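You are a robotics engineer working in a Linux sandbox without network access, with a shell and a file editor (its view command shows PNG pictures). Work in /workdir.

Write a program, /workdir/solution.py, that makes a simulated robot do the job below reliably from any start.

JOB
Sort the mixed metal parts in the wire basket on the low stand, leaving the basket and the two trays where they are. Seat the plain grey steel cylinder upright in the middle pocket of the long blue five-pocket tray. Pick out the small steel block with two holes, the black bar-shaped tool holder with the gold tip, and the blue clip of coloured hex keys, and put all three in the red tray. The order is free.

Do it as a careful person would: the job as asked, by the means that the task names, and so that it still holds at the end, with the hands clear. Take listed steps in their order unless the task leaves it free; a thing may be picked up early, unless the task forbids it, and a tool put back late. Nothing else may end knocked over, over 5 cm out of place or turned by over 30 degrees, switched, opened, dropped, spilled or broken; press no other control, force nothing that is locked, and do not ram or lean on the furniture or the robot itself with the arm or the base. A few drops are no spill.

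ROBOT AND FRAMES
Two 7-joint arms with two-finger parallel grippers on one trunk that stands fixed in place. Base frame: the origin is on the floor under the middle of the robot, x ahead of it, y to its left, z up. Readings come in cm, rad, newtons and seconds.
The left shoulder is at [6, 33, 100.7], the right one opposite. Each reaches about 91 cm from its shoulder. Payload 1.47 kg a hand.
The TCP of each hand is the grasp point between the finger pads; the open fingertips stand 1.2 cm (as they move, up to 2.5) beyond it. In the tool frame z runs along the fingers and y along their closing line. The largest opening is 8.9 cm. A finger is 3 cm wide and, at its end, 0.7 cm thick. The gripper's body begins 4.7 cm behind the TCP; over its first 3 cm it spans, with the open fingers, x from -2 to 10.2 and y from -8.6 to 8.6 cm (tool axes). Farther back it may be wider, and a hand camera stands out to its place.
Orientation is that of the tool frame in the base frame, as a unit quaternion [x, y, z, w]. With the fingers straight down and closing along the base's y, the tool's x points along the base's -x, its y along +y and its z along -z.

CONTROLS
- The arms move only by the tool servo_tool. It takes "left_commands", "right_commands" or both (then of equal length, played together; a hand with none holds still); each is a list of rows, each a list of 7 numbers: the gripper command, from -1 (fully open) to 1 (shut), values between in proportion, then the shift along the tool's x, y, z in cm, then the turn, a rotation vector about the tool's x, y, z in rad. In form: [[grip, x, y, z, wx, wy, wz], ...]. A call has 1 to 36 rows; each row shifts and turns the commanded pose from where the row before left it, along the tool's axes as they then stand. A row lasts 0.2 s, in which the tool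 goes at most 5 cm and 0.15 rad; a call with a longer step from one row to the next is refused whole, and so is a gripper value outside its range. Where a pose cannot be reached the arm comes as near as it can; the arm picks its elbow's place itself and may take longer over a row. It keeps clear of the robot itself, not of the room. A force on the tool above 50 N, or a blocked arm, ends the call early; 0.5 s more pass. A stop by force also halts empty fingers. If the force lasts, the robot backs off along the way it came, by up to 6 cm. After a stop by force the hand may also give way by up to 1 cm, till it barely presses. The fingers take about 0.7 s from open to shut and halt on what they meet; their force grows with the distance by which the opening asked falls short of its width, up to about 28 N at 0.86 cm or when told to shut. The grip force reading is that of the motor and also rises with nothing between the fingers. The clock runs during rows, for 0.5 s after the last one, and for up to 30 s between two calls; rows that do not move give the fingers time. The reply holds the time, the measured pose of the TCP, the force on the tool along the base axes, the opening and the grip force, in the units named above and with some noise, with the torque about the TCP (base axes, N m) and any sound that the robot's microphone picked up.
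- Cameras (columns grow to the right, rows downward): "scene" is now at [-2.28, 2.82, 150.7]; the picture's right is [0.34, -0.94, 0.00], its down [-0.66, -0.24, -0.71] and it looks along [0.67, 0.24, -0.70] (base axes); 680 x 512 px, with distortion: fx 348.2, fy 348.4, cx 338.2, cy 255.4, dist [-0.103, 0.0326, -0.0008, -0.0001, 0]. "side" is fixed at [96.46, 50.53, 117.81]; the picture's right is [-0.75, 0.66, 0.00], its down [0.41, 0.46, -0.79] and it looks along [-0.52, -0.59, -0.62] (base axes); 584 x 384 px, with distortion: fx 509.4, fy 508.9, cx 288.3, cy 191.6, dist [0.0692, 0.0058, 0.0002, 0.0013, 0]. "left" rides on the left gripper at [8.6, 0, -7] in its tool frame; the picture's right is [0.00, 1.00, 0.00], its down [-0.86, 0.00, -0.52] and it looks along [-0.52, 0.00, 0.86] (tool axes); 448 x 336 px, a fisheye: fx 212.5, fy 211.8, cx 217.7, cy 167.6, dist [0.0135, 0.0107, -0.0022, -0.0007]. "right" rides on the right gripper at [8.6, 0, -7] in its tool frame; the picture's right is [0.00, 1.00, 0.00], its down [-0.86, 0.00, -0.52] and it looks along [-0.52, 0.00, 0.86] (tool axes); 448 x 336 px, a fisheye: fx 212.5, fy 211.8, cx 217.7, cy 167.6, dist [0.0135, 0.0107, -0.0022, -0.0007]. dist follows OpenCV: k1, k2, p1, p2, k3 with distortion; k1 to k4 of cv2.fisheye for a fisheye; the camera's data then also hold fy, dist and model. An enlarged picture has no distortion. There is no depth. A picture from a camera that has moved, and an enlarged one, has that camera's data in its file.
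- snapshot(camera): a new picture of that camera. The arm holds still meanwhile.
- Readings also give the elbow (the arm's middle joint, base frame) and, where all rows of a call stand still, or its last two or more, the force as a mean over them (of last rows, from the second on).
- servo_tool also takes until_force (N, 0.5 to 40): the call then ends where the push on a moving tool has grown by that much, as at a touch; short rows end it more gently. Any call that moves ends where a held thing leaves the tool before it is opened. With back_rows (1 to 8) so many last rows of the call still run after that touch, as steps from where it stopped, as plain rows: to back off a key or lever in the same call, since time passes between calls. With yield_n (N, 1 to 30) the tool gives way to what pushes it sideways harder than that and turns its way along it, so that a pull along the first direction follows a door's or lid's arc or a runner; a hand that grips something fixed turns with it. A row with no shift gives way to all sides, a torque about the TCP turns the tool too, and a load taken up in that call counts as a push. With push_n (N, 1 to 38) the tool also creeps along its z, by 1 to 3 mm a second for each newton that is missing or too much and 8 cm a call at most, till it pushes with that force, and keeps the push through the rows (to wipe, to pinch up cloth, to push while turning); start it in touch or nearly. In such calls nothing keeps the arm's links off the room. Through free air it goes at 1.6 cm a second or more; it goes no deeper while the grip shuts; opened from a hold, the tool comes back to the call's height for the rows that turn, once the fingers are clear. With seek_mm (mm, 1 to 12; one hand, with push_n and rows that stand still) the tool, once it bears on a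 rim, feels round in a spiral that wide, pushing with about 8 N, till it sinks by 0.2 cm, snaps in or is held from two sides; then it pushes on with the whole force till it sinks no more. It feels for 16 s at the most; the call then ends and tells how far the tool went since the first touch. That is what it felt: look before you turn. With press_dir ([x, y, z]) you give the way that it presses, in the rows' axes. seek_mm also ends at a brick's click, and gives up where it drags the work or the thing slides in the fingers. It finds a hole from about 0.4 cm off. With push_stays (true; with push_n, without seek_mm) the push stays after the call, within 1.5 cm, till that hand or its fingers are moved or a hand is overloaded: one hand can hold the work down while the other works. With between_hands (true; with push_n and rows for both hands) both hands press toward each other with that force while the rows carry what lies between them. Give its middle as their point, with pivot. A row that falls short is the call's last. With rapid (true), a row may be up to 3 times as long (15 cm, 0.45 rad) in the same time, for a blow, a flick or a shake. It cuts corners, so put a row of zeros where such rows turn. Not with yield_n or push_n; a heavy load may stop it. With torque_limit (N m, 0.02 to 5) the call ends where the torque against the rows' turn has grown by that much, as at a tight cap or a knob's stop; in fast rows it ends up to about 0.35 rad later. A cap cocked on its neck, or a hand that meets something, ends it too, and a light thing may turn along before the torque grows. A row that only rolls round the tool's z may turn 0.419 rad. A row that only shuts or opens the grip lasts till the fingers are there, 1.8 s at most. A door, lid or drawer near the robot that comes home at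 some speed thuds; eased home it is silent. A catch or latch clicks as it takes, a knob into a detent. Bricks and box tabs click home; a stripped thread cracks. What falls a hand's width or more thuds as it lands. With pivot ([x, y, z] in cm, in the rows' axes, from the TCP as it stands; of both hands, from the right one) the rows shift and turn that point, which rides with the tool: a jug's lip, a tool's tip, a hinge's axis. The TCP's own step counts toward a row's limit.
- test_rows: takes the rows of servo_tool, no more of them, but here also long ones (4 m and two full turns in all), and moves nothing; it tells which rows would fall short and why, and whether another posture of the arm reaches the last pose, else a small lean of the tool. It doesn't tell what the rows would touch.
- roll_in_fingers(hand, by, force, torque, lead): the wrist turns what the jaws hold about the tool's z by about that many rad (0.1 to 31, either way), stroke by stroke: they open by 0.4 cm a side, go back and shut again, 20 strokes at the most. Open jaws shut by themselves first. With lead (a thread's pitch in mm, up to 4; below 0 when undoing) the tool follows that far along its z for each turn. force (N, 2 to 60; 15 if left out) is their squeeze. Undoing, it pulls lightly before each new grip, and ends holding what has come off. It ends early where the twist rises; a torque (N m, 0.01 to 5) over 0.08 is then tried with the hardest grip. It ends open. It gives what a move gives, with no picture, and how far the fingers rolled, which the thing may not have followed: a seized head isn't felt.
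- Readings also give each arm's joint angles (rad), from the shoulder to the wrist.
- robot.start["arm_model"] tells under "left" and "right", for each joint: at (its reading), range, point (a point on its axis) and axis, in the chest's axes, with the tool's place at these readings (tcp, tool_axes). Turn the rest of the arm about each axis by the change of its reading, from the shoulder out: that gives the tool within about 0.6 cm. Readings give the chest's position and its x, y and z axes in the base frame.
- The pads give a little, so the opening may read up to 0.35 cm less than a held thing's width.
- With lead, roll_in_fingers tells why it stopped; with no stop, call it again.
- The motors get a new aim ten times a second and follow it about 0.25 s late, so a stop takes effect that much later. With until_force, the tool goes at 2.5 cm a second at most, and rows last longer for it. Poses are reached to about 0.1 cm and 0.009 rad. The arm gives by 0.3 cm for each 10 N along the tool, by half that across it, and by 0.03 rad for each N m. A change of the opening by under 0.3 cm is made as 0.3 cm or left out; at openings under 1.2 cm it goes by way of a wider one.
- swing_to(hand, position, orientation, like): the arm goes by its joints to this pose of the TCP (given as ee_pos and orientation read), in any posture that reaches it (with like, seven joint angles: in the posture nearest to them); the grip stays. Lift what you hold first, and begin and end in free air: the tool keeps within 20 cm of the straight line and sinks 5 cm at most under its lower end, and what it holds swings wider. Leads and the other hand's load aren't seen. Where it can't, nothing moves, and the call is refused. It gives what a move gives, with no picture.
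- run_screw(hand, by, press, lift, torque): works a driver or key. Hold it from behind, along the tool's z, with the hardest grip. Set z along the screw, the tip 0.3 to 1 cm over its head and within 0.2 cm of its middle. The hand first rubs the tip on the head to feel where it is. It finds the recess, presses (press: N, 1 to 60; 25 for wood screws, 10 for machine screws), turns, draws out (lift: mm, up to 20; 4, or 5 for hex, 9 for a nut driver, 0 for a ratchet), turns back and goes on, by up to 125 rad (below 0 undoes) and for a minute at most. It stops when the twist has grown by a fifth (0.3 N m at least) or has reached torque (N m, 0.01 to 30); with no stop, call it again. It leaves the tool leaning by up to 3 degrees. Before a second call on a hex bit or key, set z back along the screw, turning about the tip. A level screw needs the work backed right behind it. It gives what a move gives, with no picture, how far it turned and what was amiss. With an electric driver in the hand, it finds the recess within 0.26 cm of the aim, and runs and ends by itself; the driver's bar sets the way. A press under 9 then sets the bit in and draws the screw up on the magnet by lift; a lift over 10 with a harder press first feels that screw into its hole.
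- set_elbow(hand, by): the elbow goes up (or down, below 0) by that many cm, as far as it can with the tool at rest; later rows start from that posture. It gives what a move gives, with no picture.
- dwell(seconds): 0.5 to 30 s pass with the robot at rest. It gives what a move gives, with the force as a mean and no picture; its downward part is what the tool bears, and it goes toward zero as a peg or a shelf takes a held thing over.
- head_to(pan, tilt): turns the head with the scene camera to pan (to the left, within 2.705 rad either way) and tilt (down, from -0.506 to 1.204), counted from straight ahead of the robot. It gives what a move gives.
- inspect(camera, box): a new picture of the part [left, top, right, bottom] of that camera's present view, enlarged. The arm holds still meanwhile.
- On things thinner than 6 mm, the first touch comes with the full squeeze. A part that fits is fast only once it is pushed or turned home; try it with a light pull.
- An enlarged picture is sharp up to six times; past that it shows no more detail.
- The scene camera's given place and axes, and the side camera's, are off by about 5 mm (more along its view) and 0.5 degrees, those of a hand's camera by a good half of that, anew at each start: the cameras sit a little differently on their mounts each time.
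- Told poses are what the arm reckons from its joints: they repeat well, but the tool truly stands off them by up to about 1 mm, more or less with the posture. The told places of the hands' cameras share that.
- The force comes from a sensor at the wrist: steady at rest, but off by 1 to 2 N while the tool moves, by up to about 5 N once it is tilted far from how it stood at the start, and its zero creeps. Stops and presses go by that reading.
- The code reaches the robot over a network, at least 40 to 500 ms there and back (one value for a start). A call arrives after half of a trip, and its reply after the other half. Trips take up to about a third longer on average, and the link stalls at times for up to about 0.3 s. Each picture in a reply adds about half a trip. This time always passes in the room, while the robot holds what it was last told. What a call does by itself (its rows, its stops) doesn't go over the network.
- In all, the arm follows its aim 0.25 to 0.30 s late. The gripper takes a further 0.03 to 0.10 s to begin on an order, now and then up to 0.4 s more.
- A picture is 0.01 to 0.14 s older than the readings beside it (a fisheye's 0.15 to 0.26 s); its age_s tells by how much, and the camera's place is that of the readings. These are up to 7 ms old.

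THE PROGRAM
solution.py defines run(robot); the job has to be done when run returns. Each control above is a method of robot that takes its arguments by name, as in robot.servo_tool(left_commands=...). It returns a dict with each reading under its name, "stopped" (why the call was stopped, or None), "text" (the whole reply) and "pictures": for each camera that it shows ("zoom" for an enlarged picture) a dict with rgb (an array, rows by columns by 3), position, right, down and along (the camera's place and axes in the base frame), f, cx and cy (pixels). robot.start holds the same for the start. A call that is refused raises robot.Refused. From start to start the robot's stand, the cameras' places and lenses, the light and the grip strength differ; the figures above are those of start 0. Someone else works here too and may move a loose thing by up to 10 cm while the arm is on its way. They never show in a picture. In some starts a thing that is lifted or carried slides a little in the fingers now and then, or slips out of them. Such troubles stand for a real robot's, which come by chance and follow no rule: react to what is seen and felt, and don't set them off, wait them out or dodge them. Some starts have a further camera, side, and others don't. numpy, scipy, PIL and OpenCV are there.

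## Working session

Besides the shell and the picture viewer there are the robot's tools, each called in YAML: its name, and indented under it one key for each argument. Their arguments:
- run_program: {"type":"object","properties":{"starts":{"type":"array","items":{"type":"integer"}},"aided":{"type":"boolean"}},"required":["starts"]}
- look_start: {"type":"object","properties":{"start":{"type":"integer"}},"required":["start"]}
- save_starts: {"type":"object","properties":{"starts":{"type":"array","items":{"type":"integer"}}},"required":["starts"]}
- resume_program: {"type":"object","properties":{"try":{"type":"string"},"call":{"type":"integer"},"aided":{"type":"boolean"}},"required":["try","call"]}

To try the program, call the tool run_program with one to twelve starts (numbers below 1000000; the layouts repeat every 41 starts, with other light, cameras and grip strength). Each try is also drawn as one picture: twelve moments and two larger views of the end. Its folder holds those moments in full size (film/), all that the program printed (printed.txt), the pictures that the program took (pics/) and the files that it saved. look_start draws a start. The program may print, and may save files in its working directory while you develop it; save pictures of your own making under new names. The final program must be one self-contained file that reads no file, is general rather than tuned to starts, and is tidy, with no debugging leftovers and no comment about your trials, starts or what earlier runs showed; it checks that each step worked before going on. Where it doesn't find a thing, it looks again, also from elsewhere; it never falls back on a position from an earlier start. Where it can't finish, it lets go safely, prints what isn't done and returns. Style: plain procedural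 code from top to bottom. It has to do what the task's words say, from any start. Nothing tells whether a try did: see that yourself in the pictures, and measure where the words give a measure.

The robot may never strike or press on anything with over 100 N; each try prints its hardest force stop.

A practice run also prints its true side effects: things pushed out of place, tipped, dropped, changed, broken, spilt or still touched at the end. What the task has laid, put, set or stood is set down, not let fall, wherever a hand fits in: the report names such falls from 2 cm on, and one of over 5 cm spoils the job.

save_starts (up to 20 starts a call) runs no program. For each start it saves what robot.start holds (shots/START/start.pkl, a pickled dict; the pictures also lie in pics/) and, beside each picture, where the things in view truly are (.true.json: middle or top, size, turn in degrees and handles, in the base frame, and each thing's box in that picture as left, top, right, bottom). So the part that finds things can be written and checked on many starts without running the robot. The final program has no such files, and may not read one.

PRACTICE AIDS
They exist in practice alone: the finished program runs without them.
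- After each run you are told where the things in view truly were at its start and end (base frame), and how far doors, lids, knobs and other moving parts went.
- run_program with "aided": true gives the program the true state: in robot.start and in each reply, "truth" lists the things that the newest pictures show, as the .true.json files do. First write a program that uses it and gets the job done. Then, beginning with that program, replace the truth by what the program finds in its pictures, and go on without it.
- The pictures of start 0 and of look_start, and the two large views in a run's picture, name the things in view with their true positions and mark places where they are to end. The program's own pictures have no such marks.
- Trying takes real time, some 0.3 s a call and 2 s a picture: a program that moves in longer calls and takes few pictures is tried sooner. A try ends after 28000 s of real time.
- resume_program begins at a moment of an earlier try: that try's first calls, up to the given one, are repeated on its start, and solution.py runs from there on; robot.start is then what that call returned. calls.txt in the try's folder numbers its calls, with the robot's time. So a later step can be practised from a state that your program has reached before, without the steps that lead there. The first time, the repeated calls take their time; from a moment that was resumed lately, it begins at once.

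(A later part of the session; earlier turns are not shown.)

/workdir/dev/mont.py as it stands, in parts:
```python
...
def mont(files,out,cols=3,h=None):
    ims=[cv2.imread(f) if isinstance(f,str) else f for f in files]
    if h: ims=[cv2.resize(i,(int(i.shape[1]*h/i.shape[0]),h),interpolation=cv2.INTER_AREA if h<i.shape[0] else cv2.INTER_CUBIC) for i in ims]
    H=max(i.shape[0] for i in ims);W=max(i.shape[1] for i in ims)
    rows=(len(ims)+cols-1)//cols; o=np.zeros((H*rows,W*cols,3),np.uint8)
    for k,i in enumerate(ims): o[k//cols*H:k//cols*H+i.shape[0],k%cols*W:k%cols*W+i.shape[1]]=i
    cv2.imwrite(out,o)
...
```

View /workdir/runs/015_start13/film.png

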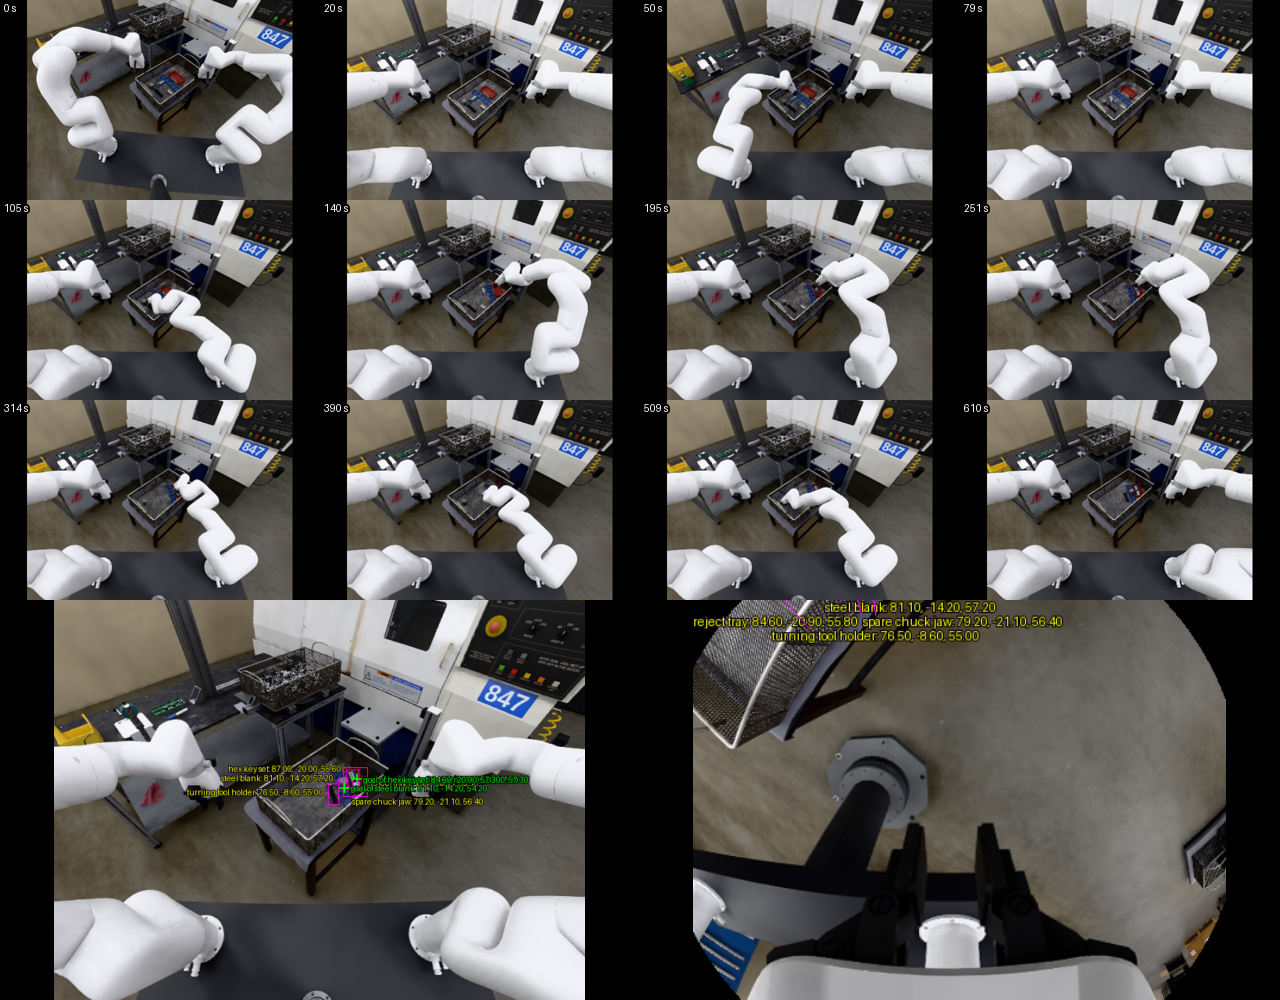

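```bash
cd /workdir
f(){ grep -v -E "posture|np.float|^    J|tilted" runs/015_start$1/printed.txt | sed 's/ J \[.*//; s/the commanded pose.*\(got\|one\)//; s/the force on the tool changed by as much as was asked/FORCE/; s/az-135 t0//g' | cut -c1-170; }; f 6 | sed -n 9,36p; echo; f 9 | grep -A22 "t=3[3-9].* holder" | head -24
```

```text
    in hand keys [ 3.24 -0.01  5.21] planned [3.26 0.01 5.2 ] tilt 0 F [-0.8, -0.1, -2.4]
t=123.6 survey red (u-10.8 v0.5 z2.0 ) blue (u-0.9 v0.4 z0.8 ) in tray {'keys': [2.8, 0.4, 1.5]}
   moved keys (u-10.4 v3.3 z1.8 ) -> (u-8.9 v3.4 z1.8 az-142 t0) tilt 0
t=152.1 survey red (u-10.6 v0.6 z2.0 az-134 t0) blue (u-0.9 v0.5 z0.8 ) in tray {'keys': [2.8, 1.7, 1.5]}
t=152.1 block left relay cost 0.54 pick (u7.0 v-8.2 z3.3 az45 t0) place (u7.0 v-4.7 z3.3 az45 t0) drop 0.0
    in hand block [0.34 0.02 2.53] planned [0.2  0.   2.44] tilt 0 F [0.2, 0.2, -1.9]
    in hand block [ 0.35 -0.07  2.56] planned [0.34 0.02 2.53] tilt 0 F [0.2, 0.2, -1.4]
t=205.4 survey red (u-10.6 v0.7 z2.0 az-134 t0) blue (u-0.9 v0.5 z0.8 ) in tray {'keys': [2.7, 1.6, 1.5]}
t=205.4 block right final cost 2.20 pick (u7.0 v-5.3 z3.3 az45 t27) place (u-11.7 v-4.9 z4.2 az46 t27) drop 0.6
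    in hand block [-0.65  0.06  2.2 ] planned [-0.54  0.    2.38] tilt 0 F [-1.0, -0.4, -2.2]
    in hand block [-0.65 -0.    2.24] planned [-0.65  0.06  2.2 ] tilt 0 F [-0.8, -0.5, -2.4]
   moved block (u-11.7 v-4.3 z2.4 az46 t-0) -> (u-11.5 v-4.2 z1.3 az46 t0) tilt 0
t=249.2 survey red (u-10.6 v0.7 z2.0 az-134 t0) blue (u-0.9 v0.5 z0.8 ) in tray {'keys': [2.7, 1.6, 1.5], 'block': [-4.9, -0.8, 1.0]}
   moved block (u-11.5 v-4.2 z1.3 az46 t0) -> (u-13.5 v-4.2 z1.3 az47 t0) tilt 0
t=278.2 survey red (u-10.6 v0.6 z2.0 az-134 t0) blue (u-0.9 v0.5 z0.8 ) in tray {'keys': [2.8, 1.7, 1.5], 'block': [-4.9, -2.7, 1.0]}
t=278.2 holder right final cost 4.06 pick (u16.0 v-5.1 z3.3 az45 t31) place (u-10.6 v-4.9 z5.3 az38 t21) drop 0.0
    in hand holder [2.21 0.01 4.05] planned [2.42 0.   4.13] tilt 0 F [-1.0, -0.6, -3.2]
    in hand holder [2.18 0.04 4.19] planned [2.21 0.01 4.05] tilt 12 F [-0.5, 0.0, -3.8]
Trouble: the tool holder met something on its way into the tray stopped in row 3 (right hand): FORCE;  318.3
Trouble: the tool holder has slipped from the fingers
   moved holder (u5.5 v0.0 z5.1 az45 t-0) -> (u5.5 v-0.2 z1.1 az47 t0) tilt 0
t=338.9 survey red (u-10.4 v0.7 z2.0 ) blue (u-0.9 v0.5 z0.8 ) in tray {'keys': [2.8, 1.8, 1.5], 'block': [-4.8, -2.8, 1.0]}
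t=338.9 holder right final cost 3.81 pick (u5.3 v-4.4 z3.3 az47 t31) place (u-10.4 v-4.8 z5.3 az37 t21) drop 0.0
    in hand holder [2.54 0.02 4.28] planned [ 2.42 -0.    4.13] tilt 0 F [-0.6, 0.1, -4.1]
    in hand holder [2.54 0.03 4.28] planned [2.54 0.02 4.28] tilt 10 F [-0.5, 0.1, -3.7]
Trouble: the tool holder met something on its way into the tray stopped in row 3 (right hand): FORCE;  371.6
    in hand holder [ 2.28 -0.03  4.5 ] planned [2.54 0.03 4.28] tilt 4 F [-0.5, 0.0, -4.0]
t=399.8 survey red (u-10.1 v0.6 z2.0 ) blue (u-0.9 v0.5 z0.8 ) in tray {'keys': [2.8, 1.7, 1.5], 'block': [-4.8, -2.8, 1.0]}

t=351.1 holder right final cost 2.72 pick (u16.0 v-5.6 z3.3 az45 t27) place (u-11.0 v-5.3 z5.4 az41 t17) drop 0.0
    in hand holder [3.14 0.01 4.16] planned [3.06 0.   4.13] tilt 0 F [0.2, 0.3, -3.9]
Trouble: the tool holder has slipped from the fingers stopped in row 5 (right hand): the held thing left the tool;  379.0
   moved holder (u5.8 v-3.6 z7.7 az44 t-4) -> (u6.6 v-3.6 z1.1 az43 t0) tilt 0
t=390.1 survey red (u-10.8 v0.6 z2.0 ) blue (u-0.9 v0.5 z0.8 ) in tray {'keys': [2.5, 2.4, 1.5], 'block': [-5.0, -2.9, 1.0]}
t=390.1 holder right final cost 4.97 pick (u6.7 v-7.0 z3.8 az43 t19) place (u-11.1 v-4.6 z5.2 az41 t19) drop 1.2
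    in hand holder [ 2.54 -0.05  3.75] planned [2.33 0.   3.69] tilt 0 F [0.0, 0.6, -3.9]
Trouble: the tool holder has slipped from the fingers stopped in row 3 (right hand): the held thing left the tool;  411.3
   moved holder (u6.6 v-3.5 z7.4 az43 t0) -> (u6.9 v-3.7 z1.1 az53 t0) tilt 0
t=421.6 survey red (u-10.8 v0.6 z2.0 ) blue (u-0.9 v0.5 z0.8 ) in tray {'keys': [2.5, 2.4, 1.5], 'block': [-5.0, -2.9, 1.0]}
t=421.6 holder right final cost 5.24 pick (u6.4 v-7.4 z3.7 az53 t15) place (u-10.8 v-4.9 z5.2 az37 t15) drop 1.2
    in hand holder [ 2.98 -0.03  3.67] planned [2.98 0.   3.57] tilt 0 F [0.3, 0.3, -3.7]
    in hand holder [ 2.95 -0.06  3.65] planned [ 2.98 -0.03  3.67] tilt 0 F [0.1, 0.6, -3.7]
Trouble: the tool holder met something on its way into the tray stopped in row 11 (right hand): FORCE;  456.5
    in hand holder [ 2.96 -0.03  3.64] planned [ 2.95 -0.06  3.65] tilt 0 F [0.2, 0.5, -3.6]
t=486.7 survey red (u-10.8 v0.6 z2.0 ) blue (u-0.9 v0.5 z0.8 ) in tray {'keys': [2.6, 2.5, 1.5], 'block': [-4.9, -2.8, 1.0]}
t=486.7 holder right final cost 2.90 pick (u5.4 v-5.7 z3.3 az45 t27) place (u-11.0 v-4.9 z5.3 az41 t17) drop 0.0
    in hand holder [ 2.67 -0.04  3.93] planned [2.7  0.   3.95] tilt 0 F [0.1, 0.1, -3.8]
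    in hand holder [ 2.75 -0.01  3.92] planned [ 2.67 -0.04  3.93] tilt 10 F [-0.1, 0.6, -3.7]
   moved holder (u-11.0 v-1.0 z2.4 az41 t-10) -> (u-11.1 v-1.2 z1.5 az41 t0) tilt 0
t=536.7 survey red (u-10.6 v0.7 z2.0 az-136 t0) blue (u-0.9 v0.5 z0.8 ) in tray {'keys': [2.5, 2.4, 1.5], 'block': [-5.0, -2.9, 1.0], 'holder': [-1.9, -0.5, 1.2]}
t=536.7 cylinder right final cost 0.57 pick (u17.0 v8.0 z5.2 az45 t31) place (u-0.9 v0.5 z5.6 az45 t31) drop 0.0
    in hand cylinder [-2.02 -0.03  3.3 ] planned [-1.14 -0.    1.9 ] tilt 0 F [-0.5, -1.2, 0.1]
    in hand cylinder [-2.21 -0.04  3.39] planned [-2.02 -0.03  3.3 ] tilt 0 F [0.2, 0.7, -7.3]
```

```bash
cd /workdir; cat > dev/logs.py <<'EOF'
import pickle,cv2,glob,numpy as np,sys
sys.path.insert(0,'/workdir/dev'); from mont import mont
def load(run):
    D=pickle.load(open(f'/workdir/runs/{run}/log.pkl','rb'))
    return D
def pic(e):
    p=dict(e['pic']); p['rgb']=cv2.imdecode(p['rgb'],1); return p
RUNS=['015_start%d'%s for s in (6,7,8,9,10,11,13,14)]
def show(ims,cols=4,h=None): mont([np.ascontiguousarray(i[:,:,::-1]) for i in ims],'/workdir/tmp/m.png',cols,h)
EOF
python3 - <<'EOF'
import sys; sys.path.insert(0,'/workdir/dev')
from logs import *
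ims=[]
for k,r in enumerate(RUNS):
    L=load(r)['log']; S=[e for e in L if e['tag']=='survey']
    if k==0: print([(e['tag'],e['hand']) for e in L[:14]]); print({a:b for a,b in S[0]['pic'].items() if a!='rgb'}); print(S[0]['truth'])
    ims.append(pic(S[k%4])['rgb'])
    if k%2: ims.append(pic(S[-1-(k//2)%4])['rgb'])
show(ims,4,400)
EOF
```

```text
[('head', 'scene'), ('headzoom', 'scene'), ('fingers', 'right'), ('wide', 'right'), ('survey', 'right'), ('survey', 'right'), ('wide', 'right'), ('survey', 'right'), ('survey', 'right'), ('fingers', 'left'), ('confirm keys', 'left'), ('load keys', 'left'), ('survey', 'right'), ('survey', 'right')]
{'position': array([73.29, -6.27, 89.89]), 'right': array([ 0.7043, -0.7099,  0.0035]), 'down': array([-0.7062, -0.7001,  0.106 ]), 'along': array([-0.0728, -0.0771, -0.9944]), 'f': 445.5, 'cx': 147.1, 'cy': 391.6, 'age_s': 0.206}
[{'name': 'steel blank', 'centre': [67.7, 20.7, 56.8], 'size': [4.5, 4.5, 6.0], 'yaw': 135.0, 'tilt': 0, 'foot_top_z': [53.8, 59.8]}, {'name': 'blue tray third pocket', 'top': [75.0, 2.7, 54.2], 'size': [4.7, 4.7], 'yaw': -135.0}, {'name': 'spare chuck jaw', 'centre': [63.4, 2.3, 54.7], 'size': [2.6, 5.6, 1.8], 'yaw': 135.0, 'tilt': 0, 'foot_top_z': [53.8, 55.6]}, {'name': 'reject tray', 'centre': [82.0, -4.2, 55.8], 'size': [17.0, 9.0, 4.0], 'yaw': -135.0, 'tilt': 0, 'foot_top_z': [53.8, 57.8]}, {'name': 'turning tool holder', 'centre': [62.1, 13.7, 55.0], 'size': [2.0, 12.2, 2.3], 'yaw': 135.0, 'tilt': 0, 'foot_top_z': [53.8, 56.1]}, {'name': 'hex key set', 'centre': [73.3, 12.3, 55.2], 'size': [10.5, 3.6, 2.8], 'yaw': 135.0, 'tilt': 0, 'foot_top_z': [53.8, 56.6]}, {'name': 'bright parts basket', 'centre': [74.0, 3.1, 64.1], 'size': [58.6, 36.0, 21.6], 'yaw': 135.0, 'tilt': 0, 'foot_top_z': [53.3, 74.9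], 'handles': [[94.5, -17.4, 74.5], [53.6, 23.5, 74.5]]}, {'name': 'pocket tray', 'centre': [75.0, 2.7, 54.6], 'size': [25.6, 5.4, 1.6], 'yaw': -135.0, 'tilt': 0, 'foot_top_z': [53.8, 55.4]}, {'name': 'stand mat', 'centre': [71.8, 9.9, 52.7], 'corners': [[36.8, 11.5, 47.6], [76.1, -27.8, 53.1], [109.8, 5.3, 53.1], [69.7, 44.7, 48.4]], 'top_z': 53.4, 'own_corners': [[109.8, 5.3, 53.1], [69.7, 44.7, 48.4], [36.8, 11.5, 47.6], [76.1, -27.8, 53.1]], 'lies_open': 0.96}]
```

View /workdir/tmp/m.png

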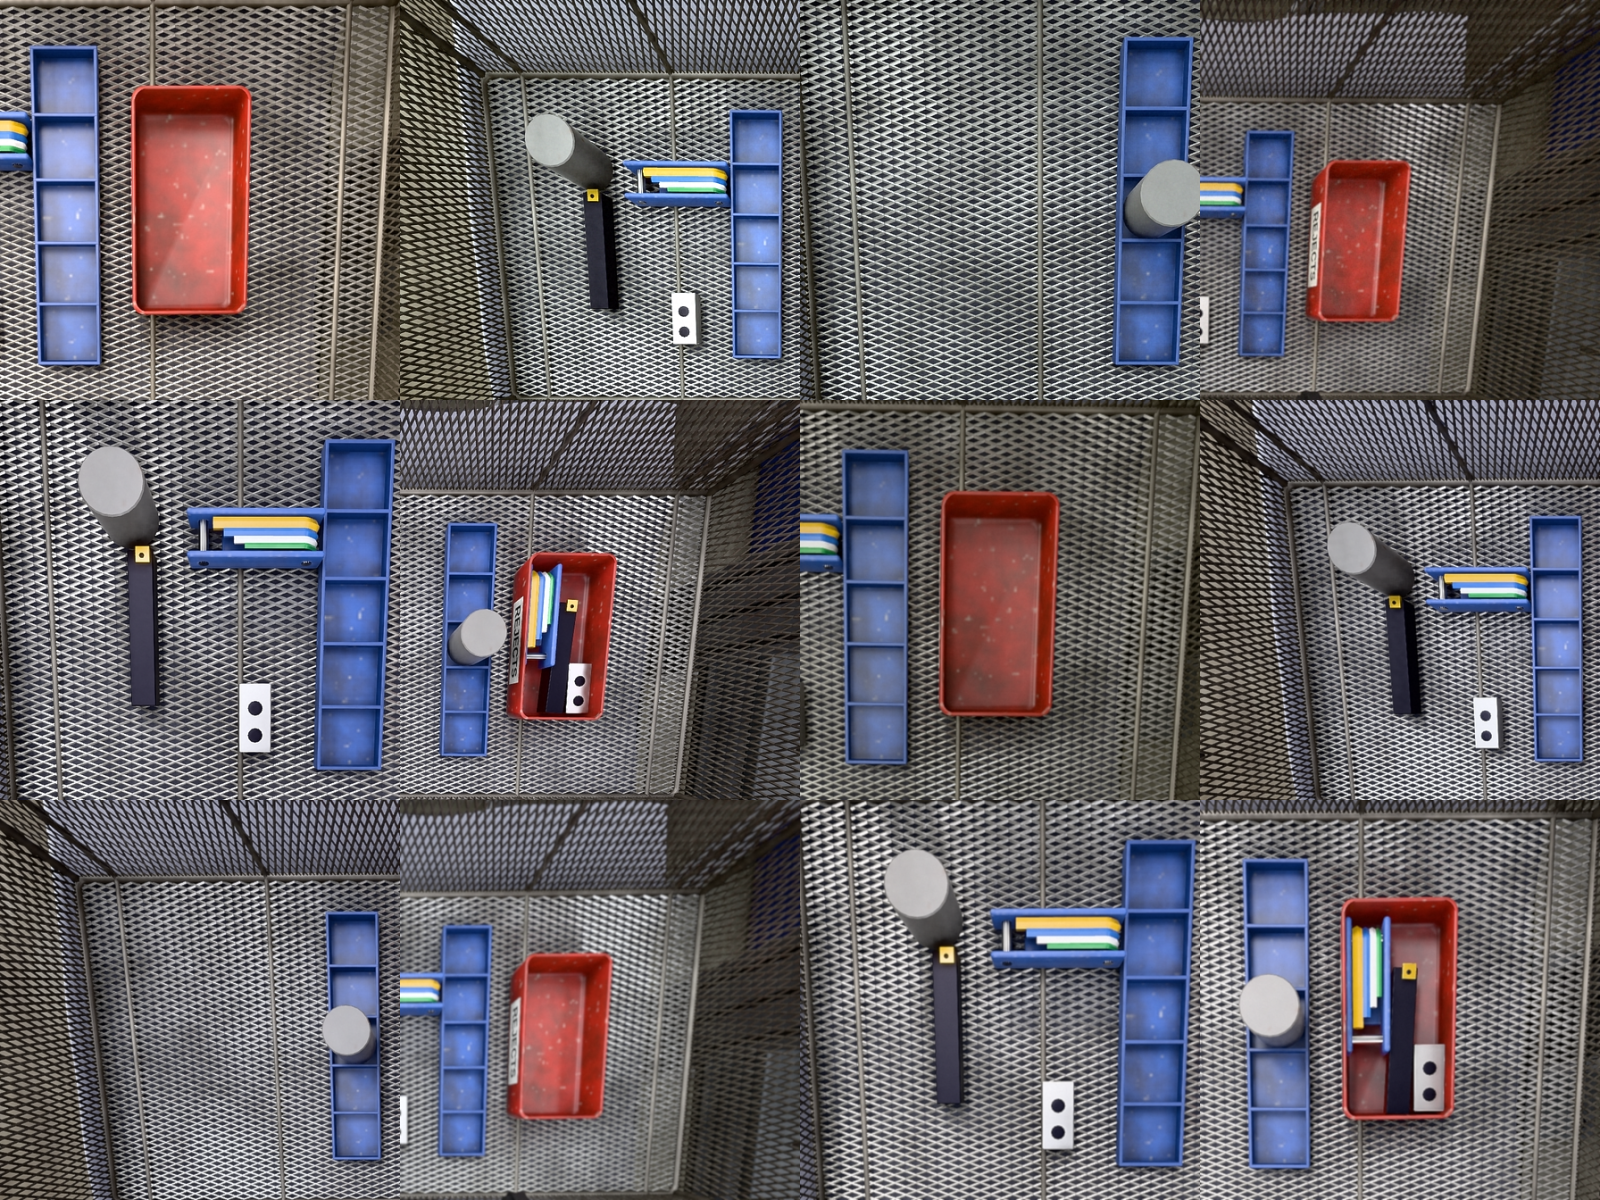

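```bash
cd /workdir; python3 - <<'EOF'
import sys; sys.path.insert(0,'/workdir/dev')
from logs import *
ims=[]
for k,r in enumerate(RUNS):
    L=load(r)['log']
    if k in(0,3,4,6): ims.append(pic(L[1])['rgb'])
    if k in(1,7): ims.append(pic(L[0])['rgb'])
    if k==0: print({a:b for a,b in L[1]['pic'].items() if a!='rgb'}); print({a:b for a,b in L[2]['pic'].items() if a!='rgb'})
show(ims,3,400)
ims=[]
for k,r in enumerate(RUNS[:7:3]):
    ims+=[pic(e)['rgb'] for e in load(r)['log'] if e['tag']=='fingers']
mont([np.ascontiguousarray(i[:,:,::-1]) for i in ims],'/workdir/tmp/m2.png',3,None)
EOF
```

```text
{'position': array([-2.4400e+00,  1.0000e-02,  1.4971e+02]), 'right': array([ 7.e-04, -1.e+00,  0.e+00]), 'down': array([-7.845e-01, -6.000e-04, -6.201e-01]), 'along': array([ 6.201e-01,  4.000e-04, -7.845e-01]), 'f': 691.3, 'cx': 360.5, 'cy': 306.6, 'age_s': 0.041}
{'position': array([73.29, -6.27, 89.89]), 'right': array([ 0.7043, -0.7099,  0.0035]), 'down': array([-0.7062, -0.7001,  0.106 ]), 'along': array([-0.0728, -0.0772, -0.9944]), 'f': 248.6, 'cx': 224.3, 'cy': 139.6, 'age_s': 0.225}
```

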